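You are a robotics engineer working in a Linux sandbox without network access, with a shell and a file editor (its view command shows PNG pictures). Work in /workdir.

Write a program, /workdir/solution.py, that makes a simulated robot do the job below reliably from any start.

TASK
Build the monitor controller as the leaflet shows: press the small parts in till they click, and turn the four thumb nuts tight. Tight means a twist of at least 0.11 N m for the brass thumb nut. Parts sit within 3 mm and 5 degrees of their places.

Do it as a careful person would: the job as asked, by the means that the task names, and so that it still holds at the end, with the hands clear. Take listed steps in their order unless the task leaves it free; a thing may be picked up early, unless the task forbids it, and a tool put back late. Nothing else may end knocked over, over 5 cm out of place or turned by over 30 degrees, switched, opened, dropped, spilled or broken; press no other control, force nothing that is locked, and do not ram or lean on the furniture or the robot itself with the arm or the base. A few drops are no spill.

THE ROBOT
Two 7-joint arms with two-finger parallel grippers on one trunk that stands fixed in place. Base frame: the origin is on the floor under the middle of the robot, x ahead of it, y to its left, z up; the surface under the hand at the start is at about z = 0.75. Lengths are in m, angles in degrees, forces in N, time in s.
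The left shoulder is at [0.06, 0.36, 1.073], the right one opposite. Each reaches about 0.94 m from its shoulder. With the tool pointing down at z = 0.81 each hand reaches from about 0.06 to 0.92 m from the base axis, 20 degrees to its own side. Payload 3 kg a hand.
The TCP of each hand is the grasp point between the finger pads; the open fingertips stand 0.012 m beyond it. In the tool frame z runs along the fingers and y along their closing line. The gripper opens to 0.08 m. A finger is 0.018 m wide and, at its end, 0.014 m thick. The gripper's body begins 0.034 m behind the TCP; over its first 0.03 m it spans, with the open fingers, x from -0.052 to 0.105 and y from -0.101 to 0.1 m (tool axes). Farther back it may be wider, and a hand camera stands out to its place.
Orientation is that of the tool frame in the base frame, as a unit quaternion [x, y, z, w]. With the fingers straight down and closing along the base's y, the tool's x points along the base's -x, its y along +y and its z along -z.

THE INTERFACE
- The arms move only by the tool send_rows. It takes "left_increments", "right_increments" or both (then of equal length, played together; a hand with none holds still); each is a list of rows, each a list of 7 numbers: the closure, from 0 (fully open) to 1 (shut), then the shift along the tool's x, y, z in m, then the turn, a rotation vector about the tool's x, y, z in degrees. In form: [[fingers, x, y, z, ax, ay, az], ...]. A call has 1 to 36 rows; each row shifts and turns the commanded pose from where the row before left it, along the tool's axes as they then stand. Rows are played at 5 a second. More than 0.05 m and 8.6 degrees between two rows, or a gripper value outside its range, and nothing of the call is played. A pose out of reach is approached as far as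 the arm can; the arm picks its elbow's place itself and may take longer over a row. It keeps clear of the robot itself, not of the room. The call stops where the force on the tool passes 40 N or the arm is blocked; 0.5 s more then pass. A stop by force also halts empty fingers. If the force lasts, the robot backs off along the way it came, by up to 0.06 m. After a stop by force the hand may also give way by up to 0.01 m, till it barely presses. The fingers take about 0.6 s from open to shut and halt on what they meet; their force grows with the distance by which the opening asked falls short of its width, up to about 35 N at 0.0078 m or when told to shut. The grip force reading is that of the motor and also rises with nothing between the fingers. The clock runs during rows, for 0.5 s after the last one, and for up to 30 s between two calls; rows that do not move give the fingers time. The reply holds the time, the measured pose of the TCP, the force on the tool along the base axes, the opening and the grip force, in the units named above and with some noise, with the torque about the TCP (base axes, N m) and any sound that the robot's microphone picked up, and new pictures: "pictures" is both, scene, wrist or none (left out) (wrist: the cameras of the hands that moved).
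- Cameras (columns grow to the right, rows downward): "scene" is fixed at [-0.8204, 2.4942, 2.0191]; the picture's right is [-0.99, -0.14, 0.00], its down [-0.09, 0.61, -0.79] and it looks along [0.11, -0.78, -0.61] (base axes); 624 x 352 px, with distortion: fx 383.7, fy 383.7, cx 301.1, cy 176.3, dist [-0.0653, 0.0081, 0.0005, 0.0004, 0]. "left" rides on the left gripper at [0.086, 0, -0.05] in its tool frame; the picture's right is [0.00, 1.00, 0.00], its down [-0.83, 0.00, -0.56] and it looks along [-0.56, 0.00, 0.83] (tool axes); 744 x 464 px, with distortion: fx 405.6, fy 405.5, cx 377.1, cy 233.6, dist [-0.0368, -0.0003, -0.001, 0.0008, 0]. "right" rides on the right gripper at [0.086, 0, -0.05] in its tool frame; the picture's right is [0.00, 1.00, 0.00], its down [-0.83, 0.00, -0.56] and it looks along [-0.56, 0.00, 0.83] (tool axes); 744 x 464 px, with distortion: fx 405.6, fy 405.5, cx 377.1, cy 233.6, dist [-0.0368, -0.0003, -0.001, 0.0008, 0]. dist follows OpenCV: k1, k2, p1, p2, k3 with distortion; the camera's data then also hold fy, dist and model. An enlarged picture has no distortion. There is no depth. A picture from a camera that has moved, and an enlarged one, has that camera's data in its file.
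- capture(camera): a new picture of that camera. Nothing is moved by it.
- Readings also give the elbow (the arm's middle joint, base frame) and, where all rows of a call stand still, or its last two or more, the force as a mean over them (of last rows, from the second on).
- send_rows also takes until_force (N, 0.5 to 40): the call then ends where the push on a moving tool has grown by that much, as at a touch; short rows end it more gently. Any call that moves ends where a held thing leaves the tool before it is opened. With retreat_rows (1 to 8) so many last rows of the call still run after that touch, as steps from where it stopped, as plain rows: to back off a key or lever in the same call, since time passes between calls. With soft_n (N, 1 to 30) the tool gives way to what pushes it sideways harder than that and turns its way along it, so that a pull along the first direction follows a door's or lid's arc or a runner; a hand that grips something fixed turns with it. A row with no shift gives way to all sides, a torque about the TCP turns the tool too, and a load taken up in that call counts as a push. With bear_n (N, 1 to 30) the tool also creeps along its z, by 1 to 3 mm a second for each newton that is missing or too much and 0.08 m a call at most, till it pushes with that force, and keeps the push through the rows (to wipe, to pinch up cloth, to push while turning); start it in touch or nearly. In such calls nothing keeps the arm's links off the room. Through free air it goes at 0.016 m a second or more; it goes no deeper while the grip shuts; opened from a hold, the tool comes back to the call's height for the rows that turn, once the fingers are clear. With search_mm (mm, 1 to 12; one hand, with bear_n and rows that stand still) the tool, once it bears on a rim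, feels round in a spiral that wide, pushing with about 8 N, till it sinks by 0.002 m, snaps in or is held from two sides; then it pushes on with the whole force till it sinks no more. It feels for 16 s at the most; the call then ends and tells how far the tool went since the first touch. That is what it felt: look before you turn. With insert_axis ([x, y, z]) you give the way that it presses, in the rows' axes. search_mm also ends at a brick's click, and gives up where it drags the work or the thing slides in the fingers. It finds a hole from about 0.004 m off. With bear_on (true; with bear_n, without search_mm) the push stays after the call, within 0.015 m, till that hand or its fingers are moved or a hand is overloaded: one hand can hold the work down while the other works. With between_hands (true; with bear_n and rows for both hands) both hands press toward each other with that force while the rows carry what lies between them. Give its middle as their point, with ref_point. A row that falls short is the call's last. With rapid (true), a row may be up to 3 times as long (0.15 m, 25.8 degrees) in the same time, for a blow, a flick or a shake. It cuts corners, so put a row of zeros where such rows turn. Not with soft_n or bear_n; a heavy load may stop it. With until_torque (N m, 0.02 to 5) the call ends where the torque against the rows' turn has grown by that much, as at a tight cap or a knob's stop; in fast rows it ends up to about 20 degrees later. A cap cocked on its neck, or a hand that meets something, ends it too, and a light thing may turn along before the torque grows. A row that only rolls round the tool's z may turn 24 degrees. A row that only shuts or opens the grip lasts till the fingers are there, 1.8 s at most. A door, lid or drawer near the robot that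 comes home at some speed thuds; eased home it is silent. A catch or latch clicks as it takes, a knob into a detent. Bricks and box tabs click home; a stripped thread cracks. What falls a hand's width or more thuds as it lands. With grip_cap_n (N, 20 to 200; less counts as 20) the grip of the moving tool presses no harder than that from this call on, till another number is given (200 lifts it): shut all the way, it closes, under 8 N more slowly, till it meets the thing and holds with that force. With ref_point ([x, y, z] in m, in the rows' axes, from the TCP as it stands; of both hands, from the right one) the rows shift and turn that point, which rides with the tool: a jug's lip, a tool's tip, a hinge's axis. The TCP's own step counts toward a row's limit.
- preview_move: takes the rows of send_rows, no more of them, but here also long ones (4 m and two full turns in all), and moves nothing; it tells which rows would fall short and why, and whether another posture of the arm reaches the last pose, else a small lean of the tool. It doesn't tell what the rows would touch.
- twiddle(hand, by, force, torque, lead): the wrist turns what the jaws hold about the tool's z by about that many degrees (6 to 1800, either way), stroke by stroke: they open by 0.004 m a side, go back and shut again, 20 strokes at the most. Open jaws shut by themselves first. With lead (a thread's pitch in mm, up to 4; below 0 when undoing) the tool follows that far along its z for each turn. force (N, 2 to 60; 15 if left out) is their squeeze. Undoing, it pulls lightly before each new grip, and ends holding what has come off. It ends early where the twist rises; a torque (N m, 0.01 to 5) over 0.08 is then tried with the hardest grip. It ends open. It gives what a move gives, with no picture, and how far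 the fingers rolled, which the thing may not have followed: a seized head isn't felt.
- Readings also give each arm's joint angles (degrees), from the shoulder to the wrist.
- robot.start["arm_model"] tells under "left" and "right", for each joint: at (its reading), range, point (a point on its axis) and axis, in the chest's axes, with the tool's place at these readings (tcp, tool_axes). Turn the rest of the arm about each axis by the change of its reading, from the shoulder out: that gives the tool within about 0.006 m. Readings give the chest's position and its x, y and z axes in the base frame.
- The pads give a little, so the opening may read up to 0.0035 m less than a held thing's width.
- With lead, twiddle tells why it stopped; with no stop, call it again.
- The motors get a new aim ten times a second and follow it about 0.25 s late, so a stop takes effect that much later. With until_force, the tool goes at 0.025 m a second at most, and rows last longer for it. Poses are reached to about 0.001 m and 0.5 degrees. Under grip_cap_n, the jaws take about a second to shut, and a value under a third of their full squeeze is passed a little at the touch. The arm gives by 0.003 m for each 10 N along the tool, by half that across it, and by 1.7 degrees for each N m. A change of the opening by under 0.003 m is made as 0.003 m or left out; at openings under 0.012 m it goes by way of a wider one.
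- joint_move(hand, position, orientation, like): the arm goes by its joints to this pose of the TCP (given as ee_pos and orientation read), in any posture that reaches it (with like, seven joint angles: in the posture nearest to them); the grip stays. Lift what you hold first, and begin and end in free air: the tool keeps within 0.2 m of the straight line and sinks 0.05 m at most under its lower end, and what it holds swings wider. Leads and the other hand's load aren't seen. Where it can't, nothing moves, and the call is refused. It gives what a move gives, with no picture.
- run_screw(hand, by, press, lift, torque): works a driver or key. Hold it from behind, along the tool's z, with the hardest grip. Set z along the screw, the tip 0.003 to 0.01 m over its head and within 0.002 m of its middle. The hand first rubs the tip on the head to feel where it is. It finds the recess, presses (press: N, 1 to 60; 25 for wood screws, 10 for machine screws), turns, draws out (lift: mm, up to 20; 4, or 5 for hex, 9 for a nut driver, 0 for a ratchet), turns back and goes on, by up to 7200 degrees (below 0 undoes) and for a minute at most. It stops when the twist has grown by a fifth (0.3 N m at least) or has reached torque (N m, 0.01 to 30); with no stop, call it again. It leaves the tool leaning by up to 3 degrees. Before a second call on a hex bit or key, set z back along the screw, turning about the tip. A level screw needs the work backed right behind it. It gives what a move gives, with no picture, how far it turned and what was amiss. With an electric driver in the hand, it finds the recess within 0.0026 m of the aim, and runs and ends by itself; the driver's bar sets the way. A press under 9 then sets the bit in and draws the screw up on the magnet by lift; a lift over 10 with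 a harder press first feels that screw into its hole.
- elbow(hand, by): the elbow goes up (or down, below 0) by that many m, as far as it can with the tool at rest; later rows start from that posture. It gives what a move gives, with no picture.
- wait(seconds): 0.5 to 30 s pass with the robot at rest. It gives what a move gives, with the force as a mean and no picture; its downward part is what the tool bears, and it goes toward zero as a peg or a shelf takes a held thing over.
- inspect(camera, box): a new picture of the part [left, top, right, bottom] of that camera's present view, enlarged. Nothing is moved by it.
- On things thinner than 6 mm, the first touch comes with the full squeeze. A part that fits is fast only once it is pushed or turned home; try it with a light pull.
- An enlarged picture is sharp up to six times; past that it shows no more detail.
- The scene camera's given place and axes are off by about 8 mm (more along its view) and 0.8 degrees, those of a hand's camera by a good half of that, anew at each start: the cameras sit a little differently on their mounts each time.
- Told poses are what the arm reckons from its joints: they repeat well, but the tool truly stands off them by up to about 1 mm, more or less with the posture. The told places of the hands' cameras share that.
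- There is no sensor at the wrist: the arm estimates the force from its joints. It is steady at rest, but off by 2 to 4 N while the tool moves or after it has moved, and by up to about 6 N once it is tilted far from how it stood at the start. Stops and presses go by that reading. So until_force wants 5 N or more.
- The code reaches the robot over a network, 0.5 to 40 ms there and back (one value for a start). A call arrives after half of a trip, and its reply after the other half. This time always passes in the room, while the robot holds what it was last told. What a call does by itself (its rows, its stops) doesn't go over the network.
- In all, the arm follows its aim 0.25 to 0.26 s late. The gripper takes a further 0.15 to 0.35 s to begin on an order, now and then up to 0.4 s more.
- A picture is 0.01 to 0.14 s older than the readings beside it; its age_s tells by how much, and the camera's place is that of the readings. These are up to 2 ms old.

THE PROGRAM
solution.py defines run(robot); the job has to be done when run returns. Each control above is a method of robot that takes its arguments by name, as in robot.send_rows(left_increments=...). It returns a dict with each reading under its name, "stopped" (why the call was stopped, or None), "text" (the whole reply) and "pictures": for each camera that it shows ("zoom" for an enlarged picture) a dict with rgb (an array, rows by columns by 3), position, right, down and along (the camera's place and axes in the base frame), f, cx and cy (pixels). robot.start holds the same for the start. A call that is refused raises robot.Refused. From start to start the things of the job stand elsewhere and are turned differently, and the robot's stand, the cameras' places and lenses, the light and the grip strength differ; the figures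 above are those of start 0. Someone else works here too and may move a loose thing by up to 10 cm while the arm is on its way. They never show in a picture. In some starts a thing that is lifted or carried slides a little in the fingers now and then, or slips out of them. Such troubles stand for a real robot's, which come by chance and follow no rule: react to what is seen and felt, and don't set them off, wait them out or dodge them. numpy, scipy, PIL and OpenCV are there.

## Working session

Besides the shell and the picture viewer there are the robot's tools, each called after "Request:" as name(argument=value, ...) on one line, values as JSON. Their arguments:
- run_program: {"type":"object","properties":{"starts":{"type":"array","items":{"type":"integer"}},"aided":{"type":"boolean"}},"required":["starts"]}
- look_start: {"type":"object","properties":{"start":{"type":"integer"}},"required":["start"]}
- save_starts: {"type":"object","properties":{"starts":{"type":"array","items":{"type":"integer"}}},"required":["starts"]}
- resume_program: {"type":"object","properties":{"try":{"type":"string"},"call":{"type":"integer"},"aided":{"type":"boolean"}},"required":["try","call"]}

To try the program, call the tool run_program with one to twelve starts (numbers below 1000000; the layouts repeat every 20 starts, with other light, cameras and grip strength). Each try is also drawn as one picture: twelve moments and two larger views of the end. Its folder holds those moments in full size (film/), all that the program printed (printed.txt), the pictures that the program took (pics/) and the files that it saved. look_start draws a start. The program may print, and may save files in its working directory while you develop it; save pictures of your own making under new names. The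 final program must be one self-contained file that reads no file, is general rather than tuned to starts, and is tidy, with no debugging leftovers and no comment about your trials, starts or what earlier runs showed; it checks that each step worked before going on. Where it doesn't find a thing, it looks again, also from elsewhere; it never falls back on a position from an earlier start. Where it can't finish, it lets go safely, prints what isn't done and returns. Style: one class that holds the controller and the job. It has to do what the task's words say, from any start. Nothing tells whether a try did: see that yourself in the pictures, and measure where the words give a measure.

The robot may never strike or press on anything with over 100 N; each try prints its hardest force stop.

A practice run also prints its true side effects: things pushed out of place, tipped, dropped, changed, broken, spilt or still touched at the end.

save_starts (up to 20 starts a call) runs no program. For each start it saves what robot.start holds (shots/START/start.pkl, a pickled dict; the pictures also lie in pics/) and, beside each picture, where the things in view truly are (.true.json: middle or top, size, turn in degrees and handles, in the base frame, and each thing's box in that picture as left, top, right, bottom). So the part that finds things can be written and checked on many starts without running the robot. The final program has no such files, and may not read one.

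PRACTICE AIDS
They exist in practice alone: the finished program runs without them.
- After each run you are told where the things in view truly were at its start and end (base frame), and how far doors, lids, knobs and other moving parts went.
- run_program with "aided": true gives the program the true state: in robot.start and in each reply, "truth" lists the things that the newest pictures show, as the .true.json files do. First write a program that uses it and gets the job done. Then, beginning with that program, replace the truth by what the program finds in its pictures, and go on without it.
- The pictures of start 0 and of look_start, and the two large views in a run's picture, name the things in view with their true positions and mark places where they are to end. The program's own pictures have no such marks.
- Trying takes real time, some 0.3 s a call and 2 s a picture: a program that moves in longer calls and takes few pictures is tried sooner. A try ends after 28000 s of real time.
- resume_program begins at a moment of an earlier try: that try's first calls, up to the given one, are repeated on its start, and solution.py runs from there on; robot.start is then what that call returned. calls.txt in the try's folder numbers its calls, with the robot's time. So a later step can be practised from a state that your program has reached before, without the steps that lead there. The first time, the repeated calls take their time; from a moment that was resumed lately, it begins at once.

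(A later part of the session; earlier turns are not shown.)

```bash
cd /workdir && sed -n 1,420p src/40_builder.py
```

```text
class Builder:
    """Drives the two arms, keeps track of where everything is, and builds the controller."""

    def __init__(self, robot):
        self.robot = robot
        self.hands = [Record(side=side, sign=sign, load=None, closure=0.0, lens=robot.start["pictures"][side])
                      for side, sign in (("left", 1), ("right", -1))]
        self.read(robot.start)
        for hand, other in zip(self.hands, self.hands[::-1]):
            eye = shift(*1000 * np.array(hand.lens["position"]))
            axes = np.transpose([hand.lens[axis] for axis in ("right", "down", "along")])
            eye[:3, :3] = Rotation.from_matrix(axes).as_matrix()
            hand.other, hand.aim, hand.mount = other, hand.tool, inverse(hand.tool) @ eye
        self.base = Record(name="base", form=FORMS["base"], pose=None, seat=np.eye(4))
        self.built, self.loose, self.fixtures = [self.base], [], []
        self.mat = self.leaflet = None
        self.last_goal = self.hands[0], self.hands[0].aim
        self.phantoms, self.setbacks = [], []
        self.surveys, self.failures, self.clicked = 0, 0, False

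    # Motion

    def read(self, reply):
        for hand in self.hands:
            hand.tool = shift(*1000 * np.array(reply[hand.side + "_ee_pos"]))
            hand.tool[:3, :3] = Rotation.from_quat(reply[hand.side + "_orientation"]).as_matrix()
            hand.width = 1000 * reply[hand.side + "_width"]
            hand.elbow = 1000 * np.array(reply[hand.side + "_elbow"])
            hand.joints = reply[hand.side + "_joint angles"]
            if hand.load:
                hand.load.pose = hand.tool @ hand.hold
        if any(sound in str(reply.get("heard")) for sound in ("snap", "click")):
            self.clicked = True
        return reply

    def send(self, hand, poses, **options):
        """Plays poses as rows and keeps track of the commanded pose. Tells whether a touch ended them."""
        steps = [inverse(before) @ after for before, after in zip([hand.aim, *poses], poses)]
        rows = [[hand.closure, *(step[:3, 3] / 1000).tolist(), *rotation_vector(step).tolist()] for step in steps]
        stopped = self.read(self.robot.send_rows(**{hand.side + "_increments": rows}, **options))["stopped"]
        if not stopped:
            hand.aim = poses[-1]
        elif "on the row's line" in stopped:
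            start, along = hand.aim[:3, 3], unit(poses[-1][:3, 3] - hand.aim[:3, 3])
            hand.aim = placed(poses[-1], start + along * ((hand.tool[:3, 3] - start) @ along))
        else:
            hand.aim = hand.tool
        if stopped and not ("until_force" in options and "force" in stopped):
            raise RuntimeError(stopped)
        return bool(stopped)

    def move(self, hand, goal, stride=32, high=False, exact=True):
        """Moves through free air; if high, then above all parts and with the elbow kept in."""
        for _ in range(3):
            poses = [self.lifted(hand, pose) if high else pose for pose in path(hand, goal, stride)]
            for chunk in np.array_split(poses, len(poses) // (6 if high else 30) + 1):
                self.send(hand, [*chunk, chunk[-1]])
                error = inverse(hand.tool) @ hand.aim
                if high and splayed(hand.sign, hand.tool, hand.elbow):
                    self.read(self.robot.elbow(hand=hand.side, by=0.3))
                if norm(error[:3, 3]) > 2 or norm(rotation_vector(error)) > 1.2:
                    hand.aim, stride = hand.tool, min(stride, 16)
                    break
            else:
                return
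        if exact:
            raise RuntimeError(f"the {hand.side} hand doesn't get to where it should")

    def feel(self, hand, goal, force=8, stride=4):
        """Moves the measured pose to a goal, or till it touches. Tells whether it did touch."""
        goal = goal @ inverse(hand.tool) @ hand.aim
        poses = path(hand, goal, max(stride, norm(goal[:3, 3] - hand.aim[:3, 3]) / 30))
        return self.send(hand, poses + poses[-1:], until_force=force)

    def push(self, hand, force, sway=0):
        """Pushes down from a touch, swaying at first. The arm gives outward under load, so it aims a little inward."""
        way = 0.2 * unit((shoulder(hand.sign) - hand.tool[:3, 3]) * [1, 1, 0]) - UP
        depths = np.r_[np.linspace(1, 9, 16 if sway else 5), np.arange(10.5, 26, 1.5)]
        radii, angles = sway * np.clip(2 - abs(depths - 6) / 2.5, 0, 1), np.arange(len(depths))
        self.send(hand, [shift(*depth * way) @ hand.aim @ shift(radius * np.cos(angle), 0.6 * radius * np.sin(angle))
                         for depth, radius, angle in zip(depths, radii, angles)], until_force=force)

    def lifted(self, hand, pose):
        """A pose moved, where need be, up above the studs and away from the leaflet."""
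        points = apply(pose, hand_form(round(hand.width)).corners)
        if hand.load:
            points = np.vstack([points, apply(pose @ hand.hold, hand.load.form.corners)])
        rise = max(MAT + 75 - points[:, 2].min(), 0)
        if self.leaflet is None:
            return shift(z=rise) @ pose
        facing = self.leaflet[:3, 0]
        depth = ((points + rise * UP - self.leaflet[:3, 3]) @ facing).max() + 15
        return shift(-max(depth, 0) / facing[0], 0, rise) @ pose

    def travel(self, hand, goal, opening=None, alone=True):
        """Goes up, across and down; the other hand gets out of the way first."""
        if alone:
            self.park(hand.other)
        if norm((self.lifted(hand, hand.aim) - hand.aim)[:3, 3]) > 2:
            self.move(hand, self.lifted(hand, hand.aim), 20)
        self.last_goal = hand, goal
        self.move(hand, goal, high=True, exact=False)
        if abs(hand.joints[0]) > 90:
            self.unwind(hand)
        if abs(hand.aim - self.lifted(hand, goal)).max() > 0.01:
            self.move(hand, goal, high=True)
        if opening and abs(hand.width - opening) > 1:
            self.open(hand, opening)
        if norm((hand.aim - goal)[:3, 3]) > 0.1:
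            self.move(hand, goal, 12)

    def unwind(self, hand):
        """Undoes a half turn of the shoulder, at the one place where the hand hardly moves for it."""
        home = parking(hand.sign)
        self.move(hand, home, high=True, exact=False)
        self.read(self.robot.joint_move(
            hand=hand.side, position=(home[:3, 3] / 1000).tolist(),
            orientation=Rotation.from_matrix(home[:3, :3]).as_quat().tolist(), like=[0, 0, 0, 125, 0, 55, 0]))
        hand.aim = hand.tool

    def park(self, hand):
        if norm((hand.aim - parking(hand.sign))[:3, 3]) > 10:
            self.travel(hand, parking(hand.sign), alone=False)

    def open(self, hand, opening, **options):
        hand.closure = float(np.clip(1 - opening / 80, 0, 1))
        self.send(hand, [hand.aim] * 2, **options)

    def shut(self, hand, name, grasp):
        self.open(hand, 0, grip_cap_n=HOLDS[name].squeeze)
        if not -3.6 < hand.width - grasp.width < 1.5:
            raise RuntimeError(f"the fingers shut to {hand.width:.1f} mm on the {name}")

    def release(self, hand, opening):
        self.loose.append(hand.load)
        hand.load = None
        self.open(hand, opening)

    # Looking

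    def picture(self, hand, point=None, radius=0):
        """A view through a hand's camera, enlarged round a point if one is given."""
        size = np.array(hand.lens["rgb"].shape[1::-1])
        middle = half = size / 2
        if point is not None:
            x, y, z = apply(inverse(hand.tool @ hand.mount), point) * [hand.lens["f"], hand.lens["f"], 1]
            half = half * np.clip(hand.lens["f"] * radius / z / half[1], 0.17, 1)
            middle = np.clip([x / z + hand.lens["cx"], y / z + hand.lens["cy"]], half, size - half)
        box = np.r_[middle - half, middle + half].round().astype(int).tolist()
        picture = self.robot.inspect(camera=hand.side, box=box)["pictures"]["zoom"]
        if self.mat is None:
            colours = picture["rgb"][::4, ::4].reshape(-1, 3).astype(float)
            bluish = np.vstack([colours[colours[:, 2] > 1.5 * colours[:, 0] + 5], MAT_COLOUR])
            hand.gain = MAT_COLOUR / np.maximum(np.median(bluish, axis=0), 10)
        view = make_view(picture, hand.tool, hand.mount, hand.gain, finger_form(round(hand.width)))
        view.carried = [(hand.load.form, hand.load.pose)] if hand.load else []
        return view

    def close_up(self, hand, thing):
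        return self.picture(hand, apply(thing.pose, thing.form.middle), norm(thing.form.size) / 2 + 10)

    def obstacles(self, but=None):
        return self.fixtures + [(thing.form, thing.pose) for thing in self.built + self.loose if thing is not but]

    def screen(self, views, thing):
        """Notes in each view what hides some of a thing."""
        points = apply(thing.pose, thing.form.frame[::3])
        for view in views:
            others = self.obstacles(thing) + [other for other in view.carried if other[0] is not thing.form]
            view.screens = [other for other in others if hides(*other, view.eye[:3, 3], points).any()]
        return views

    def ground(self, point):
        return MAT if (abs(apply(inverse(self.mat), point)[:2]) < MAT_FORM.size[:2] / 2).all() else TABLE

    def overlook(self, hand, x, y, z):
        """A wide view from a camera position, or from as near to it as the arm reaches."""
        tool = turn(y=12) @ DOWN
        tool = placed(tool, [x, y, z] - (tool @ hand.mount)[:3, 3])
        while posture(hand.sign, tool)[0] > 680:
            tool = shift(*10 * unit(shoulder(hand.sign) - tool[:3, 3]) * [1, 1, 0]) @ tool
        self.travel(hand, tool, opening=80)
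        return self.picture(hand)

    def orient(self):
        """Finds the mat, then learns from it where the cameras sit."""
        views = []
        for x, y in ((335, 200), (480, 330), (400, 60)):
            views += [self.overlook(hand, x, hand.sign * y, MAT + 410) for hand in self.hands]
            self.mat = find_mat(views)
            if self.mat is not None:
                break
        else:
            raise RuntimeError("the mat isn't to be seen")
        self.leaflet = self.mat @ LEAFLET_ON_MAT
        views = self.survey()
        for hand, own in zip(self.hands, (views[:4], views[4:])):
            hand.mount, self.mat = calibrate(own, hand.mount, self.mat)
            for view in own:
                view.eye = view.tool @ hand.mount
        self.mat = shift(*self.mat[:2, 3], MAT) @ turn(z=heading(self.mat[:3, 0]))
        self.leaflet = fit(views, LEAFLET_FORM, self.mat @ LEAFLET_ON_MAT, [5, 15, 0.3, 0.1, 0.5, 2], reach=16)
        self.fixtures = [(MAT_FORM, shift(z=-1.5) @ self.mat), (LEAFLET_FORM, self.leaflet),
                         *[(form, self.mat) for form in MAT_FITTINGS]]
        self.take_stock(views)

    def survey(self):
        """Four wide views by each hand, from other places each time."""
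        stray = np.random.default_rng(self.surveys).uniform(-1, 1, 3) * [40, 50, 20] * (self.surveys > 0)
        self.surveys += 1
        spots = {1: [(-210, 330, 330), (-60, 330, 300), (-60, 110, 300), (-210, 110, 330)],
                 -1: [(-210, -230, 330), (-60, -230, 300), (-60, -20, 300), (-210, -20, 330)]}
        return [self.overlook(hand, *(self.mat[:3, 3] + spot + stray)) for hand in self.hands for spot in spots[hand.sign]]

    def take_stock(self, views):
        """Finds the work and all loose parts in the views of a survey."""
        host = self.host("board")
        wanted = [stage.name for stage in STAGES[len(self.built) - 1:]]
        margin = np.array([50, 40, 0]) * min(self.failures // 2, 3)
        seen = sightings(views, {host.name, *wanted}, self.mat[:3, 3] + [-225, -420, -1] - margin,
                         self.mat[:3, 3] + [186, 450, 37 + 20 * (len(self.built) > 1)] + margin * [0, 1, 0])
        known = self.loose + [host] * (host.pose is not None)
        score, _, pose = best_of([(0, None, None), *self.candidates(views, host.name, seen, known, 1)])
        if score < 0.3:
            raise RuntimeError(f"the {host.name} isn't to be seen")
        self.place_work(pose @ inverse(host.seat))
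        self.loose = []
        for names in (set(wanted) & set(LARGE), set(wanted) - set(LARGE)):
            found = [one for name in sorted(names) for one in self.candidates(views, name, seen, known, wanted.count(name))]
            for score, name, pose in sorted(found, key=lambda one: -one[0]):
                missing = wanted.count(name) > sum(thing.name == name for thing in self.loose)
                if score > 0.3 and missing and self.vacant(name, pose):
                    self.loose.append(Record(name=name, form=FORMS[name], pose=pose))

    def vacant(self, name, pose):
        """Whether a part could lie somewhere, for all else that is known."""
        points = apply(pose, FORMS[name].skin.point)
        others = [(BASE_FOOT, self.base.pose), *[other for other in self.obstacles() if other[0] is not MAT_FORM]]
        inside = np.any([distance(*other, points) < -1 for other in others], axis=0)
        inside |= points[:, 2] < self.ground(points.mean(0)) - 8
        return inside.mean() < 0.1 and not any(
            norm(apply(thing.pose, thing.form.middle) - points.mean(0)) < 8 for thing in self.loose)

    def candidates(self, views, name, seen, known, count):
        """Ratings and poses for a kind of part, till so many are beyond doubt.

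        It is sought where it was known to be, and then where its paint was seen.
        """
        form, found, sure = FORMS[name], [], []
        is_host = name == self.host("board").name
        guesses = [thing.pose for thing in known if thing.name == name]
        points = [apply(pose, form.middle) for pose in guesses]
        points += list(seen[name][:{"spacer": 40, "nut": 12}.get(name, 6) + 3 * self.failures, :3])
        for point, guess in zip_longest(points, guesses):
            near = best_views(views, point)
            if len(sure) >= count or not near or any(norm(point - other) < 12 for other in sure):
                continue
            score, pose = (0, None) if guess is None else polish(near, name, guess, [1, 1, 1, 2, 2, 2], restarts=0)
            if score > 0.3:
                score += 0.06
            elif name not in LARGE:
                score, pose = search(near, name, point, 4, self.ground(point))
            else:
                heights = [self.host(name).seat[2, 3]] if is_host else [4] if guess is None else [4, 25, 48]
                score, pose = best_of([search(near, name, np.r_[point[:2], MAT + height + 7], 45, MAT + height)
                                       for height in heights])
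            middle = apply(pose, form.middle)
            in_vain = sum(name == other and norm(middle - there) < 25 for other, there in self.phantoms)
            score *= 0.8 ** (in_vain + max(distance(MAT_FORM, self.mat, [middle])[0] - 70, 0) / 100)
            if name in ("base", "cover") and self.ground(middle) != MAT or not (is_host or self.vacant(name, pose)):
                continue
            found.append((score, name, pose))
            if score > 0.56 and all(norm(middle - other) > 10 for other in sure):
                sure.append(middle)
        return found

    def host(self, name):
        """The built part of this name, or else the base."""
        return next((thing for thing in self.built if thing.name == name), self.base)

    def place_work(self, base_pose):
        for thing in self.built:
            thing.pose = base_pose @ thing.seat

    def views_of(self, thing):
        """Two close-ups of a thing from different sides."""
        middle, points = apply(thing.pose, thing.form.middle), apply(thing.pose, thing.form.skin.point[::8])
        blockers, options = [other for other in self.obstacles(thing) if other[0] is not FORMS["cover"]], []
        for hand, yaw, lean in product(self.hands, range(-180, 180, 30), (-15, 0, 12)):
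            tool = turn(z=yaw) @ turn(y=lean) @ DOWN
            eye = tool @ hand.mount
            tool = self.lifted(hand, placed(tool, middle - eye[:3, 2] * (240 if thing.name in LARGE else 190) - eye[:3, 3]))
            eye = apply(tool, hand.mount[:3, 3])
            cost = strain(hand.sign, tool) + self.setback(hand, tool) + between(middle - eye, (tool @ hand.mount)[:3, 2]) / 10
            if cost < 9:
                cost += 4 * np.any([hides(*other, eye, points) for other in blockers], axis=0).mean()
                options.append(Record(cost=cost + abs(yaw) / 120, hand=hand, tool=tool, ray=middle - eye))
        pairs = [pair for pair in combinations(options, 2)
                 if pair[0].hand is pair[1].hand and between(pair[0].ray, pair[1].ray) > 27]
        if not pairs:
            raise RuntimeError(f"the {thing.name} is out of reach")
        views = []
        for option in min(pairs, key=lambda pair: pair[0].cost + pair[1].cost):
            self.travel(option.hand, option.tool, opening=80)
            views.append(self.close_up(option.hand, thing))
        return self.screen(views, thing)

    def study(self, thing):
        """Measures the pose of a loose part from close by. Tells which hand looked."""
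        name, views = thing.name, self.views_of(thing)
        middle = apply(thing.pose, thing.form.middle)
        ground, top = self.ground(middle), apply(thing.pose, thing.form.corners)[:, 2].max()
        found = [polish(views, name, thing.pose, [3, 3, 2, 5, 5, 8], restarts=0)]
        if name not in LARGE:
            found.append(search(views, name, np.r_[middle[:2], top - 2], 4, ground))
        score, pose = polish(views, name, best_of(found)[1], [0.8, 0.8, 0.8, *[90 / norm(thing.form.size)] * 3])
        if score < (0.3 if name == "cover" else 0.36):
            raise RuntimeError(f"the {name} isn't where it was seen")
        if name in ROUND:
            pose = pose @ turn(z=heading(pose[2, :2]) - 90)
        lowest = min(apply(pose, thing.form.frame), key=lambda point: point[2])
        afloat = lowest[2] - ground
        thing.pose = shift(z=-afloat) @ pose if afloat < 1.8 and self.ground(lowest) == ground else pose
        return self.last_goal[0]

    def sight_work(self, views, name, reach=4, rise=0.05):
        """Brings the pose of the work up to date by its base or its board."""
        host = self.host(name)
        spread = [reach, reach, rise, rise / 2, rise / 2, reach]
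        good = 0.27 if STAGES[len(self.built) - 1].name == "cover" else 0.45
        score, pose = polish(self.screen(views, host), host.name, host.pose, spread, restarts=0)
        if score < good:
            score, pose = polish(views, host.name, host.pose, np.multiply(spread, [3, 3, 1, 1, 1, 2]))
        if score < good * 2 / 3:
            raise RuntimeError(f"the {host.name} has moved")
        self.place_work(pose @ inverse(host.seat))

    def sight_load(self, hand, sink=0.5):
        """Measures how a part sits in the fingers, where it may have sunk by so much. Gives the view."""
        load = hand.load
        if hand.width < hand.held_width - 2.5:
            raise RuntimeError(f"the {load.name} has slipped from the fingers")
        views = self.screen([self.close_up(hand, load)], load)
        spread = [1, 0.3, sink, 0.5, 0.7, 0.5] if load.name in LARGE else [0.7, 0.3, sink, 0.7, 2, 0.7]
        score, pose = polish(views, load.name, load.pose, spread, hand.tool, restarts=4)
        if score < max(0.35, hand.fit - 0.1):
            wider = polish(views, load.name, load.pose, [3, 0.5, 6 * sink, 1, 8, 1], hand.tool, restarts=24)
            score, pose = best_of([(score, pose), (wider[0] - 0.03, wider[1])])
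        load.pose, hand.hold, hand.fit = pose, inverse(hand.tool) @ pose, score
        if score < 0.18:
            raise RuntimeError(f"the {load.name} doesn't sit well in the fingers")
        return views[0]

    # Planning

    def setback(self, hand, tool):
        """A cost for poses near those at which something went wrong."""
        return sum(1.5 for failed, there in self.setbacks if failed is hand and norm((tool - there)[:3, 3]) < 60
                   and norm((tool - there)[:3, :3].ravel()) < 0.5)

    def room(self, tool, grasp, obstacles):
        """The least room that the hand has on its way into a grasp."""
        least = 8
        for opening, back in ((grasp.opening, 0), (round(grasp.width), 0), (grasp.opening, 12), (grasp.opening, 28)):
            form, pose = hand_form(opening), tool @ shift(z=-back)
            least = min(least, apply(pose, form.corners)[:, 2].min() - TABLE + 1.5)
            for other in obstacles:
                if least > 0.3 and norm(apply(other[1], other[0].middle) - tool[:3, 3]) < norm(other[0].size) / 2 + 150:
                    least = min(least, gap(form, pose, *other))
        return least

    def easiest(self, options, obstacles, onward=None):
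        """The best of some (hand, grasp, tool poses) by strain, room and the cost of going on from it."""
        ranked = [(cost + grasp.cost, hand, grasp, tool) for hand, grasp, tools in options
                  for cost, tool in zip(strain(hand.sign, tools), tools) if cost < np.inf]
        best, onward_costs = Record(cost=np.inf), {}
        for cost, hand, grasp, tool in sorted(ranked, key=lambda one: one[0]):
            key = hand.side, id(grasp)
            if cost + onward_costs.get(key, 0) < best.cost:
                cost += crowding(self.room(tool, grasp, obstacles)) + self.setback(hand, tool)
                if onward and cost < best.cost and key not in onward_costs:
                    onward_costs[key] = onward(hand, grasp).cost
                if cost + onward_costs.get(key, 0) < best.cost:
                    best = Record(cost=cost + onward_costs.get(key, 0), hand=hand, grasp=grasp, tool=tool)
        return best

    def plan_put(self, hand, grasp, stage):
        twins = np.array(TWINS["base" if stage.name == "board" else stage.name])
        twins = twins[-twins[:, 2, :3] @ grasp.pose[:3, 2] > 0.8]
        return self.easiest([(hand, grasp, self.base.pose @ shift(z=2) @ stage.seat @ twins @ grasp.pose)],
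                            self.obstacles(hand.load))

    def plan_handover(self, giver, given, stage):
        """The pose of a part at which the other hand takes it from above, and that hand's grasp."""
        taker, spot, best = giver.other, self.free_spots()[0] + 130 * UP, Record(cost=np.inf)
        meetings = np.array([shift(*spot) @ turn(y=inward) @ turn(x=-taker.sign * lean) @ turn(z=spin)
                             for inward, lean, spin in product((0, 15, 30), (30, 45, 60, 75, 90), range(0, 360, 15))])
        for grasp in top_grasps(stage.name):
            onward = self.plan_put(taker, grasp, stage).cost
            for twin in TWINS[stage.name] if onward < best.cost else []:
                costs = strain(giver.sign, meetings @ given.pose) + strain(taker.sign, meetings @ twin @ grasp.pose)
                if onward + costs.min() < best.cost:
                    room = gap(hand_form(round(given.width)), given.pose, hand_form(grasp.opening), twin @ grasp.pose)
                    cost = onward + costs.min() + crowding(room + 0.5)
                    if cost < best.cost:
                        best = Record(cost=cost, meeting=meetings[costs.argmin()], twin=twin, grasp=grasp)
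        return best

    def plan_pick(self, thing, grasps, onward=None):
        poses = thing.pose @ np.array(TWINS[thing.name])
        return self.easiest([(hand, grasp, poses @ grasp.approach) for hand in self.hands for grasp in grasps],
                            self.obstacles(thing), onward)

    def plan_fetch(self, thing, stage):
        """A pick from which a part gets to its seat: straight, or else by way of the other hand."""
        plan = self.plan_pick(thing, top_grasps(thing.name), lambda hand, grasp: self.plan_put(hand, grasp, stage))
        plan.straight = True
        if plan.cost == np.inf:
            plan = self.plan_pick(thing, low_grasps(thing.name), lambda hand, grasp: self.plan_handover(hand, grasp, stage))
            plan.straight = False
```

```bash
cd /workdir && sed -n 420,740p src/40_builder.py
```

```text
            plan.straight = False
        return plan

    def free_spots(self):
        """Points on the mat with room round them, the handiest first."""
        spots = apply(self.mat, [(x, y, 0) for x in range(-130, 81, 15) for y in range(-270, 271, 15)])
        taken = np.vstack([apply(pose, form.frame[::4]) for form, pose in self.obstacles() if form is not MAT_FORM])
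        room = KDTree(taken[:, :2]).query(spots[:, :2])[0]
        room[distance(self.base.form, self.base.pose, spots + 7.5 * UP) < 5] = 0
        return spots[np.argsort(norm(spots[:, :2] - [520, 0]) / 100 - np.minimum(room, 60) / 12)]

    def plan_set_down(self, hand, stage):
        """A tool pose that lays the held part level on a free spot, best one from which it can be fetched."""
        load, grasp = hand.load, Record(**{**vars(hand.grasp), "pose": inverse(hand.hold)})
        ways = (attitudes(load.name, True)[:, None] @ np.array(TWINS[load.name])).reshape(-1, 4, 4)
        plans = []
        for spot in self.free_spots()[:90:3]:
            poses = grounded(load.form, shift(*spot) @ ways, MAT + 0.5)
            for pose in poses[np.argsort(strain(hand.sign, poses @ grasp.pose))[:14]]:
                plan = self.easiest([(hand, grasp, (pose @ grasp.pose)[None])], self.obstacles())
                if plan.cost < np.inf and all(gap(load.form, pose, *other) > 4 for other in self.obstacles()[1:]):
                    plan.cost += min(self.plan_fetch(Record(name=load.name, form=load.form, pose=pose), stage).cost, 50)
                    plans.append(plan)
            if plans and min(plan.cost for plan in plans) < 9 + len(plans) / 2:
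                break
        if plans:
            return min(plans, key=lambda plan: plan.cost).tool
        tool = shift(*(self.free_spots()[0] - apply(load.pose, load.form.middle))) @ hand.tool
        corners = np.vstack([apply(hand.hold, load.form.corners), hand_form(round(hand.width)).corners])
        return shift(z=MAT + 0.5 - apply(tool, corners)[:, 2].min()) @ tool

    # Handling

    def take(self, thing, plan):
        """Shuts a hand on a thing, after a last look at it."""
        hand, grasp, way = plan.hand, plan.grasp, inverse(thing.pose) @ plan.tool
        self.travel(hand, plan.tool @ shift(z=-28), grasp.opening)
        views = self.screen([self.close_up(hand, thing)], thing)
        score, thing.pose = polish(views, thing.name, thing.pose, [1, 1, 0.3, 0.5, 0.5, 1], restarts=0)
        if score < 0.22:
            raise RuntimeError(f"the {thing.name} has moved")
        goal = thing.pose @ way
        self.feel(hand, goal @ shift(z=-9), stride=6)
        self.feel(hand, goal, stride=3)
        miss = apply(inverse(goal), hand.tool[:3, 3])
        if norm(miss) > 2.5:
            raise RuntimeError(f"the fingers meet something on their way to the {thing.name}")
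        self.shut(hand, thing.name, grasp)
        self.phantoms = [(name, there) for name, there in self.phantoms if norm(there - hand.tool[:3, 3]) > 45]
        return shift(-miss[0], 0, -miss[2]) @ inverse(grasp.pose)

    def carry(self, hand, thing, hold, grasp):
        hand.load, hand.hold, hand.grasp, hand.held_width, hand.fit = thing, hold, grasp, hand.width, 0
        self.loose = [other for other in self.loose if other is not thing]

    def pick(self, thing, plan):
        hand = plan.hand
        self.carry(hand, thing, self.take(thing, plan), plan.grasp)
        self.move(hand, shift(z=25) @ hand.aim, 8)
        self.sight_load(hand)
        return hand

    def set_down(self, hand, stage):
        goal = self.plan_set_down(hand, stage)
        self.travel(hand, shift(z=22) @ goal)
        self.feel(hand, shift(z=-2) @ goal, force=6, stride=3)
        self.release(hand, hand.grasp.opening + 2)
        self.move(hand, hand.aim @ shift(z=-28), 10)

    def hand_over(self, giver, stage):
        taker, load = giver.other, giver.load
        plan = self.plan_handover(giver, Record(pose=inverse(giver.hold), width=giver.width), stage)
        if plan.cost == np.inf:
            raise RuntimeError(f"the other hand can't get at the {load.name}")
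        self.travel(giver, plan.meeting @ inverse(giver.hold))
        self.sight_load(giver)
        way = plan.twin @ plan.grasp.pose
        self.travel(taker, load.pose @ way @ shift(z=-110), plan.grasp.opening, alone=False)
        views = []
        for offset in (shift(50, 0, -70), shift(z=-18)):
            self.move(taker, load.pose @ way @ offset, 16)
            views.append(self.close_up(taker, load))
            views[-1].screens = [(hand_form(round(giver.width)), giver.tool)]
        score, pose = polish(views, load.name, load.pose, [1.5, 1.5, 1.5, 1.5, 1.5, 1.5], restarts=4)
        if score < 0.2:
            raise RuntimeError(f"the {load.name} isn't seen in the other hand")
        goal = pose @ way
        self.feel(taker, goal @ shift(z=-8))
        self.feel(taker, goal, stride=2.5)
        miss = apply(inverse(goal), taker.tool[:3, 3])
        if norm(miss) > 2:
            raise RuntimeError(f"the fingers meet something on their way to the {load.name}")
        self.shut(taker, load.name, plan.grasp)
        self.carry(taker, load, shift(-miss[0], 0, -miss[2]) @ inverse(plan.grasp.pose), plan.grasp)
        giver.load = None
        self.withdraw(giver)
        return taker

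    def withdraw(self, hand):
        """Opens an empty hand and backs it away, also from the other hand."""
        self.open(hand, max(hand.width + 10, 14))
        self.move(hand, hand.aim @ shift(8, 0, -15), 6, exact=False)
        self.move(hand, hand.aim @ shift(25, 0, -80), 25, exact=False)

    def fetch(self, thing, stage):
        """Gets a part into a hand that can put it in. It is moved to a better place first if need be."""
        for _ in range(3):
            plan = self.plan_fetch(thing, stage)
            if plan.cost < np.inf:
                hand = self.pick(thing, plan)
                return hand if plan.straight else self.hand_over(hand, stage)
            plan = self.plan_pick(thing, any_grasps(thing.name))
            if plan.cost == np.inf:
                break
            self.set_down(self.pick(thing, plan), stage)
            self.study(thing)
        raise RuntimeError(f"there is no way to grasp the {thing.name}")

    def height(self, thing, stage):
        """How far a part is above its seat."""
        return (apply(inverse(self.base.pose) @ thing.pose, thing.form.middle) - apply(stage.seat, thing.form.middle))[2]

    def insert(self, hand, stage):
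        """Lowers the held part into its seat by sight and touch, and lets it go.

        If it lands on the rim instead, that touch gives the depth which a single picture lacks.
        """
        load, host = hand.load, "board" if stage.clicks else "base"
        plan = self.plan_put(hand, Record(**{**vars(hand.grasp), "pose": inverse(hand.hold)}), stage)
        if plan.cost == np.inf:
            raise RuntimeError(f"the {load.name} can't be put in as it is held")
        seat = shift(z=-2) @ inverse(self.base.pose) @ plan.tool @ hand.hold
        if stage.name == "board":
            self.base.pose, seat = self.base.pose @ seat @ inverse(stage.seat), stage.seat

        def above(height, x=0, y=0):
            return self.base.pose @ shift(z=height) @ seat @ inverse(hand.hold) @ shift(x, y)

        aside = 95 if load.name == "cover" else 65
        sides = [self.lifted(hand, above(stage.depth + 35, 0, y)) for y in (-aside, aside)]
        self.travel(hand, min(sides, key=lambda pose: strain(hand.sign, pose)))
        self.sight_load(hand)
        views = [self.picture(hand)]
        self.sight_work(views, host)
        self.travel(hand, above(stage.depth + 10))
        self.sight_work([*views, self.sight_load(hand), self.picture(hand)], host, reach=1)
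        self.clicked = False
        for x, y in TRIES:
            self.feel(hand, above(stage.depth + 3, x, y))
            self.feel(hand, above(-2, x, y), force=7, stride=2.5)
            touched = self.height(load, stage)
            if stage.name != "nut" and (stage.clicks or 2 < touched < stage.depth - 2.5):
                for force, sway in ((32, 0), (35, 3.5), (38, 5)):
                    self.push(hand, force if stage.clicks else 12, sway)
                    if self.clicked or self.height(load, stage) < 2:
                        break
            height = self.height(load, stage)
            if self.clicked or height < max(touched - 1.5, stage.depth - (1.3 if stage.name == "nut" else 2.5)):
                return self.release(hand, hand.grasp.opening)
            hand.hold = inverse(hand.tool) @ shift(z=stage.depth - height) @ load.pose
            self.move(hand, shift(z=8) @ hand.aim, 4)
            self.sight_work([self.sight_load(hand, sink=0.05), self.picture(hand)], host, reach=1)
        raise RuntimeError(f"the {load.name} doesn't go in")

    def press(self, thing, stage):
        """Presses a part home with shut fingertips, till it clicks."""
        tips = Record(width=0, opening=0, cost=0)
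        top = self.base.pose @ stage.seat @ shift(z=2 * thing.form.middle[2] + 1.5 + TIP)
        plan = self.easiest([(hand, tips, top @ np.array(ANY_WAY[::6]) @ DOWN) for hand in self.hands],
                            self.obstacles(thing))
        if plan.cost == np.inf:
            raise RuntimeError(f"no hand can press the {thing.name}")
        hand = plan.hand
        self.travel(hand, plan.tool @ shift(z=-14), opening=0.1)
        for force, sway in ((33, 0), (38, 3)):
            if not self.clicked:
                self.feel(hand, plan.tool @ shift(z=4), force=6, stride=2.5)
                self.push(hand, force, sway)
                self.move(hand, plan.tool @ shift(z=-14), 8)
        return hand

    def tighten(self, hand, nut, stage):
        """Runs a nut down its stud till the twist is well over what is asked for.

        The hand starts square to the work, with room for half a turn of the wrist. It drifts as it
        twiddles and takes the work along, so it returns to its place between the turns.
        """
        height, grasp = self.height(nut, stage), top_grasps("nut")[0]
        start = placed(self.base.pose, nut.pose[:3, 3]) @ grasp.pose
        start = start @ turn(z=roll(hand.sign, start)[0] - 80)
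        self.open(hand, grasp.opening + 2)
        for turns in range(0, 18, 2):
            self.move(hand, shift(z=-min(turns * PITCH, height)) @ start, 3)
            reply = self.read(self.robot.twiddle(hand=hand.side, by=720, force=35, torque=TWIST, lead=PITCH))
            hand.aim, hand.closure = hand.tool, 1 - hand.width / 80
            stalled = re.search(r"about ([\d.]+) N m", str(reply["stopped"]))
            if "torque asked for" in str(reply["stopped"]) or stalled and float(stalled[1]) > 0.75 * TWIST:
                self.place_work(shift(*(hand.tool - start)[:2, 3]) @ self.base.pose)
                return
        raise RuntimeError("the nut doesn't get tight")

    def confirm(self, hand, thing, stage):
        """Checks that a part has clicked or is seen in its seat; from then on it belongs to the work."""
        if not (stage.clicks and self.clicked):
            self.travel(hand, self.lifted(hand, hand.aim), opening=50)
            self.sight_work([self.picture(hand)], "board" if stage.clicks else "base")
            thing.pose = self.base.pose @ stage.seat
            views = self.screen([self.close_up(hand, thing)], thing)
            score, pose = polish(views, thing.name, thing.pose, [0.3, 0.3, 3, 1, 1, 1], restarts=6)
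            if score < 0.3 or mismatch(thing.name, pose[None], thing.pose) > (0.6 if stage.clicks else 2):
                raise RuntimeError(f"the {thing.name} isn't home")
        self.loose = [other for other in self.loose if other is not thing]
        thing.seat, thing.pose = stage.seat, self.base.pose @ stage.seat
        self.built.append(thing)

    # The job

    def clear_base(self):
        """Slides the base a little if a stud is out of reach or too near the leaflet."""
        self.sight_work(self.views_of(self.base), "base", rise=0.5)

        def trouble(slide):
            tools = shift(*slide) @ self.base.pose @ np.array([shift(*stud, 65) for stud in STUDS]) @ DOWN
            reach = np.min([posture(hand.sign, tools)[0] for hand in self.hands], axis=0).max()
            depth = ((tools[:, :3, 3] + 34 * UP - self.leaflet[:3, 3]) @ self.leaflet[:3, 0]).max() + 95
            return max(reach - 680, depth + 15, 0) + norm(slide) / 20

        slide = min((apply(turn(z=angle), [length, 0, 0]) for angle in range(120, 241, 15) for length in (0, 15, 25, 35, 42)),
                    key=trouble)
        if norm(slide):
            plan = self.plan_pick(self.base, top_grasps("base"))
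            if plan.cost == np.inf:
                return
            self.take(self.base, plan)
            self.feel(plan.hand, shift(*slide) @ plan.hand.tool, force=20)
            self.place_work(shift(*slide) @ self.base.pose)
            self.open(plan.hand, plan.grasp.opening + 4)
            self.move(plan.hand, shift(z=35) @ plan.hand.aim, 12)
            self.take_stock(self.survey())

    def install(self, stage):
        """Brings a part into its seat, unless it is there already, and makes it fast."""
        if stage.name == "board":
            self.clear_base()
        seat = self.base.pose @ stage.seat
        things = [thing for thing in self.loose if thing.name == stage.name]
        if not things:
            raise RuntimeError(f"no {stage.name} is to be seen")
        thing = min(things, key=lambda thing: norm((thing.pose - seat)[:3, 3]))
        self.phantoms.append((thing.name, apply(thing.pose, thing.form.middle)))
        hand = self.study(thing)
        height, self.clicked = self.height(thing, stage), False
        if (height > (stage.depth - 0.6 if stage.depth < 8 else 2)
                or mismatch(thing.name, thing.pose[None], shift(z=height) @ seat) > 2.5):
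            hand = self.fetch(thing, stage)
            self.insert(hand, stage)
        elif stage.name == "nut":
            plan = self.plan_pick(thing, top_grasps("nut"))
            if plan.cost == np.inf:
                raise RuntimeError("no hand can turn the nut")
            self.take(thing, plan)
            hand = plan.hand
        if stage.name == "nut":
            self.tighten(hand, thing, stage)
        self.move(hand, shift(z=30) @ hand.aim, 8)
        if stage.clicks and not self.clicked:
            hand = self.press(thing, stage)
        self.confirm(hand, thing, stage)

    def free_hands(self, stage):
        """Gets the hands clear; what they hold is laid on the mat."""
        for hand in self.hands:
            if hand.load and hand.width < hand.held_width - 2.5:
                self.release(hand, hand.grasp.opening)
            if not hand.load:
                if hand.tool[2, 3] < MAT + 200:
                    self.withdraw(hand)
                self.park(hand)
        for hand in self.hands:
            if hand.load:
                self.set_down(hand, stage)
                self.park(hand)

    def recover(self, stage):
        """Starts afresh after a mishap."""
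        self.setbacks.append(self.last_goal)
        self.free_hands(stage)
        if self.fixtures:
            self.take_stock(self.survey())

    def build(self):
        mishaps = RuntimeError, ValueError, self.robot.Refused
        while len(self.built) <= len(STAGES) and self.failures < 10:
            stage = STAGES[len(self.built) - 1]
            try:
                if self.failures:
                    self.recover(stage)
                if not self.fixtures:
                    self.orient()
                self.install(stage)
                self.failures = 0
            except mishaps as mishap:
                print(f"Trouble with the {stage.name}: {mishap}")
                self.failures += 1
        for _ in range(3):
            try:
                self.free_hands(stage)
                break
            except mishaps as mishap:
                print(f"Trouble in getting the hands clear: {mishap}")
        undone = [stage.name for stage in STAGES[len(self.built) - 1:]]
        print("Not built in: " + ", ".join(undone) if undone else "The controller is built.")


def run(robot):
    Builder(robot).build()
```

```bash
cd /workdir && cat src/10_shapes.py src/20_vision.py
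```

```text
# Shapes: each thing is a few convex solids, each of one paint.

MAT_COLOUR = np.array([62, 92, 125])
COLOURS = [  # paint, then its hue, saturation and value in a picture that is balanced on the mat
    ("mat", (188, 216.5), (0.22, 2), (14, 999)),
    ("green", (85, 155), (0.14, 2), (20, 999)),
    ("brass", (30, 50), (0.45, 2), (14, 999)),
    ("brass", (45, 78), (0.3, 2), (14, 999)),
    ("red", (-32, 11), (0.48, 2), (20, 999)),
    ("blue", (216.5, 245), (0.33, 2), (14, 999)),
    ("orange", (12, 30), (0.55, 2), (45, 999)),
    ("yellow", (36, 55), (0.5, 2), (25, 999)),
    ("yellow", (36, 66), (0.42, 2), (150, 999)),
    ("black", (-99, 999), (-1, 2), (-99, 47)),
    ("black", (-99, 999), (-1, 0.22), (-99, 72)),
    ("white", (-99, 70), (-1, 0.42), (66, 999)),
    ("white", (-99, 999), (-1, 0.15), (66, 999)),
    ("pink", (-18, 14), (0.17, 0.5), (55, 999)),
]
PAINTS = [*dict.fromkeys(colour[0] for colour in COLOURS), "light", "dark"]


def solid(paint, foot, top, rounded=False, smooth=False):
    """The convex solid between two polygons that run anticlockwise.

    The upright edges of a rounded solid, and all edges of a smooth one, show only in its outline.
    """
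    foot, top = np.asarray(foot, float), np.asarray(top, float)
    after = np.roll(np.arange(len(foot)), -1)
    sides = unit(np.cross(foot[after] - foot, top - foot))
    up = unit(np.cross(foot[1] - foot[0], foot[2] - foot[1]))
    edges, faces = [], []
    for i, j in enumerate(after):
        edges += [(foot[i], foot[j], sides[i], -up, smooth), (top[i], top[j], sides[i], up, smooth),
                  (foot[j], top[j], sides[i], sides[j], smooth or rounded)]
        faces += [(foot[i], foot[j], top[j]), (foot[i], top[j], top[i]),
                  (top[i], top[j], top.mean(0)), (foot[j], foot[i], foot.mean(0))]
    normals = np.vstack([sides, up, -up])
    offsets = (normals * np.vstack([foot, top[0], foot[0]])).sum(1)
    return Record(paint=PAINTS.index(paint), corners=np.vstack([foot, top]), edges=edges,
                  faces=np.array(faces), planes=np.c_[normals, offsets])


def block(paint, size, z, at=(0, 0), top_size=None, top_at=None, smooth=False):
    square = np.array([[-0.5, -0.5], [0.5, -0.5], [0.5, 0.5], [-0.5, 0.5]])
    return solid(paint, np.c_[square * size + at, [z[0]] * 4],
                 np.c_[square * (top_size or size) + (top_at or at), [z[1]] * 4], smooth=smooth)


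def rod(paint, diameter, z, at=(0, 0), sides=24):
    angles = np.arange(sides) * 2 * np.pi / sides
    ring = np.c_[np.cos(angles), np.sin(angles)] * diameter / 2 + at
    return solid(paint, np.c_[ring, [z[0]] * sides], np.c_[ring, [z[1]] * sides], rounded=sides > 6)


def shape(pitch, *solids, sheer=0.05):
    """Joins solids, with samples about a pitch apart along their edges and twice that on their faces.

    The solids hide only what lies deeper than sheer behind them.
    """
    corners = np.vstack([one.corners for one in solids])
    form = Record(planes=np.vstack([one.planes for one in solids]), sheer=sheer, paint=solids[0].paint,
                  firsts=np.cumsum([0] + [len(one.planes) for one in solids[:-1]]), corners=corners,
                  middle=(corners.min(0) + corners.max(0)) / 2, size=np.ptp(corners, axis=0))
    rows = []
    for one in solids:
        for start, end, left, right, smooth in one.edges:
            count = int(norm(end - start) / pitch + 0.5) or int(norm(end - start) > 0.4)
            rows += [[*(start + (end - start) * (k + 0.5) / count), *unit(end - start), *left, *right, smooth,
                      one.paint] for k in range(count)]
    rows = np.array(rows)
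    form.edge = Record(point=rows[:, :3], along=rows[:, 3:6], left=rows[:, 6:9], right=rows[:, 9:12],
                       smooth=rows[:, 12] > 0, paint=rows[:, 13].astype(int))
    form.frame = np.vstack([corners, form.edge.point])
    faces = np.vstack([one.faces for one in solids])
    paints = np.concatenate([[one.paint] * len(one.faces) for one in solids])
    spans = np.cross(faces[:, 1] - faces[:, 0], faces[:, 2] - faces[:, 0])
    tally = np.cumsum(norm(spans)) / 2
    chosen = np.searchsorted(tally, np.arange(pitch ** 2, tally[-1], 2 * pitch ** 2))
    points = (faces[chosen] * np.random.default_rng(0).dirichlet(np.ones(3), len(chosen))[..., None]).sum(1)
    outer = distance(form, np.eye(4), points + unit(spans[chosen]) * 0.02) > 0
    form.skin = Record(point=points[outer], normal=unit(spans[chosen])[outer], paint=paints[chosen][outer])
    return form


def hides(form, pose, eye, points):
    """Whether a shape lies between the eye and each of the points."""
    back = inverse(pose)
    planes = form.planes.astype(np.float32)
    start = np.float32(apply(back, points)) @ planes[:, :3].T - planes[:, 3] + form.sheer
    slope = np.float32(apply(back, eye)) @ planes[:, :3].T - planes[:, 3] + form.sheer - start
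    crossing = -start / np.where(slope == 0, 1e-9, slope)
    enter = np.maximum.reduceat(np.where(slope < 0, crossing, 0), form.firsts, axis=1)
    leave = np.minimum.reduceat(np.where(slope >= 0, crossing, 1), form.firsts, axis=1)
    return (enter < leave).any(1)


def distance(form, pose, points):
    """About how far each point lies outside a shape; below 0 it lies inside."""
    beyond = apply(inverse(pose), points) @ form.planes[:, :3].T - form.planes[:, 3]
    return np.maximum.reduceat(beyond, form.firsts, axis=1).min(1)


def gap(form, pose, other, other_pose):
    """About how much room there is between two shapes, up to 8."""
    least = 8
    for (a, a_pose), (b, b_pose) in permutations([(form, pose), (other, other_pose)]):
        points = apply(inverse(a_pose) @ b_pose, b.frame)
        points = points[(abs(points - a.middle) < a.size / 2 + 8).all(1)]
        least = distance(a, np.eye(4), points).min(initial=least) if len(points) else least
    return least


# Vision: a view is a picture with the pose of its camera and the hand that hides some of it.

def paint_maps(rgb):
    """How well each pixel matches each paint, from 0 to 1; light and dark have no bounds."""
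    hue, saturation, value = cv2.split(cv2.cvtColor(rgb, cv2.COLOR_RGB2HSV))
    channels = (((hue + 60) % 360 - 60, 4), (saturation, 0.1), (value, 14))
    maps = np.zeros((len(PAINTS),) + hue.shape, np.float32)
    for paint, *ranges in COLOURS:
        match = 1
        for (channel, blur), (low, high) in zip(channels, ranges):
            match = match * np.clip(np.minimum(channel - low, high - channel) / blur + 0.5, 0, 1)
        maps[PAINTS.index(paint)] = np.maximum(maps[PAINTS.index(paint)], match)
    maps[-1] = np.log(110 / (value + 12)) / 0.2 + 0.5
    maps[-2] = 5 - maps[-1]
    return maps.transpose(1, 2, 0)


def make_view(picture, tool, mount, gain, hand_form):
    """Its levels hold the colours, the paint shares and, last, where the hand isn't in the way."""
    rgb = cv2.GaussianBlur(picture["rgb"].astype(np.float32), (0, 0), 0.7) * np.float32(gain)
    centre = np.array([picture["cx"], picture["cy"]])
    pixels = np.dstack(np.meshgrid(np.arange(4, rgb.shape[1], 8), np.arange(4, rgb.shape[0], 8)))
    rays = np.dstack([(pixels - centre) / picture["f"], np.ones(pixels.shape[:2])])
    hidden = hides(hand_form, np.eye(4), mount[:3, 3], apply(mount, 300 * rays.reshape(-1, 3)))
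    free = cv2.resize(cv2.erode(np.float32(~hidden).reshape(pixels.shape[:2]), None), rgb.shape[1::-1])
    free[:8] = free[-8:] = free[:, :8] = free[:, -8:] = 0
    levels = [np.dstack([rgb, paint_maps(rgb), free])]
    while len(levels) < 5:
        levels.append(cv2.pyrDown(levels[-1]))
    return Record(rgb=rgb, levels=levels, focal=picture["f"], centre=centre, tool=tool, eye=tool @ mount,
                  hand=(hand_form, tool), screens=[])


def project(view, points):
    local = apply(inverse(view.eye), points)
    return local[..., :2] / np.maximum(local[..., 2:], 1) * view.focal + view.centre


def sample(view, pixels, level=0):
    """The colours and paint shares at some pixels (rows by columns by 2)."""
    return cv2.remap(view.levels[level], np.float32(pixels / 2 ** level), None, cv2.INTER_LINEAR,
                     borderMode=cv2.BORDER_REPLICATE)


def in_sight(view, form, pose, points):
    """The indices of those points of a shape that the picture shows."""
    pixels = project(view, points)
    shown = np.flatnonzero(((pixels > 2) & (pixels < np.array(view.rgb.shape[1::-1]) - 3)).all(1))
    for screen in [(form, pose), view.hand, *view.screens]:
        shown = shown[~hides(*screen, view.eye[:3, 3], points[shown])]
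    return shown


def trace(view, form, pose, reach):
    """Looks for each visible edge of a shape within reach of where the pose puts it.

    Gives, per sample, its place, the direction across it, the offset of the edge found and its strength.
    """
    edge = form.edge
    rays = apply(inverse(pose), view.eye[:3, 3]) - edge.point
    left, right = (rays * edge.left).sum(1) > 0, (rays * edge.right).sum(1) > 0
    used = np.flatnonzero((left != right) | (left & ~edge.smooth))
    used = used[in_sight(view, form, pose, apply(pose, edge.point[used]))]
    if len(used) < 3:
        return np.zeros((0, 9))
    points = apply(pose, edge.point[used])
    across = unit(np.cross(rays[used], edge.along[used]))
    across *= np.sign((across * (edge.left + edge.right)[used]).sum(1, keepdims=True) + 1e-9)
    across = across @ pose[:3, :3].T
    flat = across @ view.eye[:3, :2]
    pixel_size = apply(inverse(view.eye), points)[:, 2] / view.focal * norm(flat)
    stride = max(reach / np.median(pixel_size) / 8, 0.8)
    steps = np.arange(-10, 11)
    line = sample(view, project(view, points)[:, None] + unit(flat)[:, None] * (steps * stride)[:, None],
                  int(np.clip(np.log2(stride) + 0.3, 0, 4)))
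    rows = np.arange(len(used))
    colour, paint = line[..., :3], line[rows, :, 3 + edge.paint[used]]
    change = colour[:, 2:] - colour[:, :-2]
    change = norm(2 * change - change.mean(2, keepdims=True))
    strength = change[:, 1:-1] / ((colour[:, 4:] + colour[:, :-4]).mean(2) / 2 + 25)
    strength = strength ** 2 / (strength ** 2 + 0.2 ** 2)
    strength *= np.where((left != right)[used, None], 0.3 + 0.7 * np.clip(paint[:, :-4] - paint[:, 4:], 0, 1), 0.7)
    strength *= (change[:, 1:-1] >= change[:, :-2]) & (change[:, 1:-1] >= change[:, 2:])
    best = np.argmax(strength * np.exp(-(steps[2:-2] * stride * pixel_size[:, None] / reach) ** 2), axis=1)
    before, at, after = (change[rows, best + k] for k in range(3))
    offset = steps[best + 2] + np.clip((after - before) / (2 * (2 * at - before - after) + 1e-6), -1, 1)
    return np.c_[points, across, offset * stride * pixel_size, strength[rows, best], pixel_size, used]


def trusts(found, reach):
    """The weight of each traced sample; a whole picture counts as a dozen or so measurements."""
    offset, strength, pixel_size = found[:, 6:9].T
    noise = 0.08 + 0.5 * pixel_size
    return strength / (1 + (offset / np.maximum(reach / 3, noise / 2)) ** 2) / noise ** 2 * 16 / (len(found) + 20)


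def fit(views, form, pose, spread, reach=3.0, axes=np.eye(4), finest=0.3):
    """Moves a shape onto the edges in the views.

    spread is how far the first pose may be off: three shifts and three turns along the given axes.
    """
    stiffness = np.diag(1 / np.r_[spread[:3], np.radians(spread[3:])] ** 2)
    frame = np.kron(np.eye(2), axes[:3, :3])
    stiffness, moved = frame @ stiffness @ frame.T, np.zeros(6)
    pixel_size = min(norm(apply(pose, form.middle) - view.eye[:3, 3]) / view.focal for view in views)
    finest = max(finest, 2 * pixel_size)
    for scale in [*np.geomspace(max(reach, finest), finest, 2 + int(3 * np.log2(max(reach / finest, 1)))), finest]:
        middle = apply(pose, form.middle)
        matrix, pull = stiffness.copy(), -stiffness @ moved
        for view in views:
            found = trace(view, form, pose, scale)
            levers = np.c_[found[:, 3:6], np.cross(found[:, :3] - middle, found[:, 3:6])]
            weighted = levers.T * trusts(found, scale) / (1 + scale / 0.6) ** 2 * 2.25
            matrix += weighted @ levers
            pull += weighted @ found[:, 6]
        step = np.linalg.solve(matrix, pull)
        moved += step
        pose = shift(*(middle + step[:3])) @ turn(*np.degrees(step[3:])) @ shift(*-middle) @ pose
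    return pose
```

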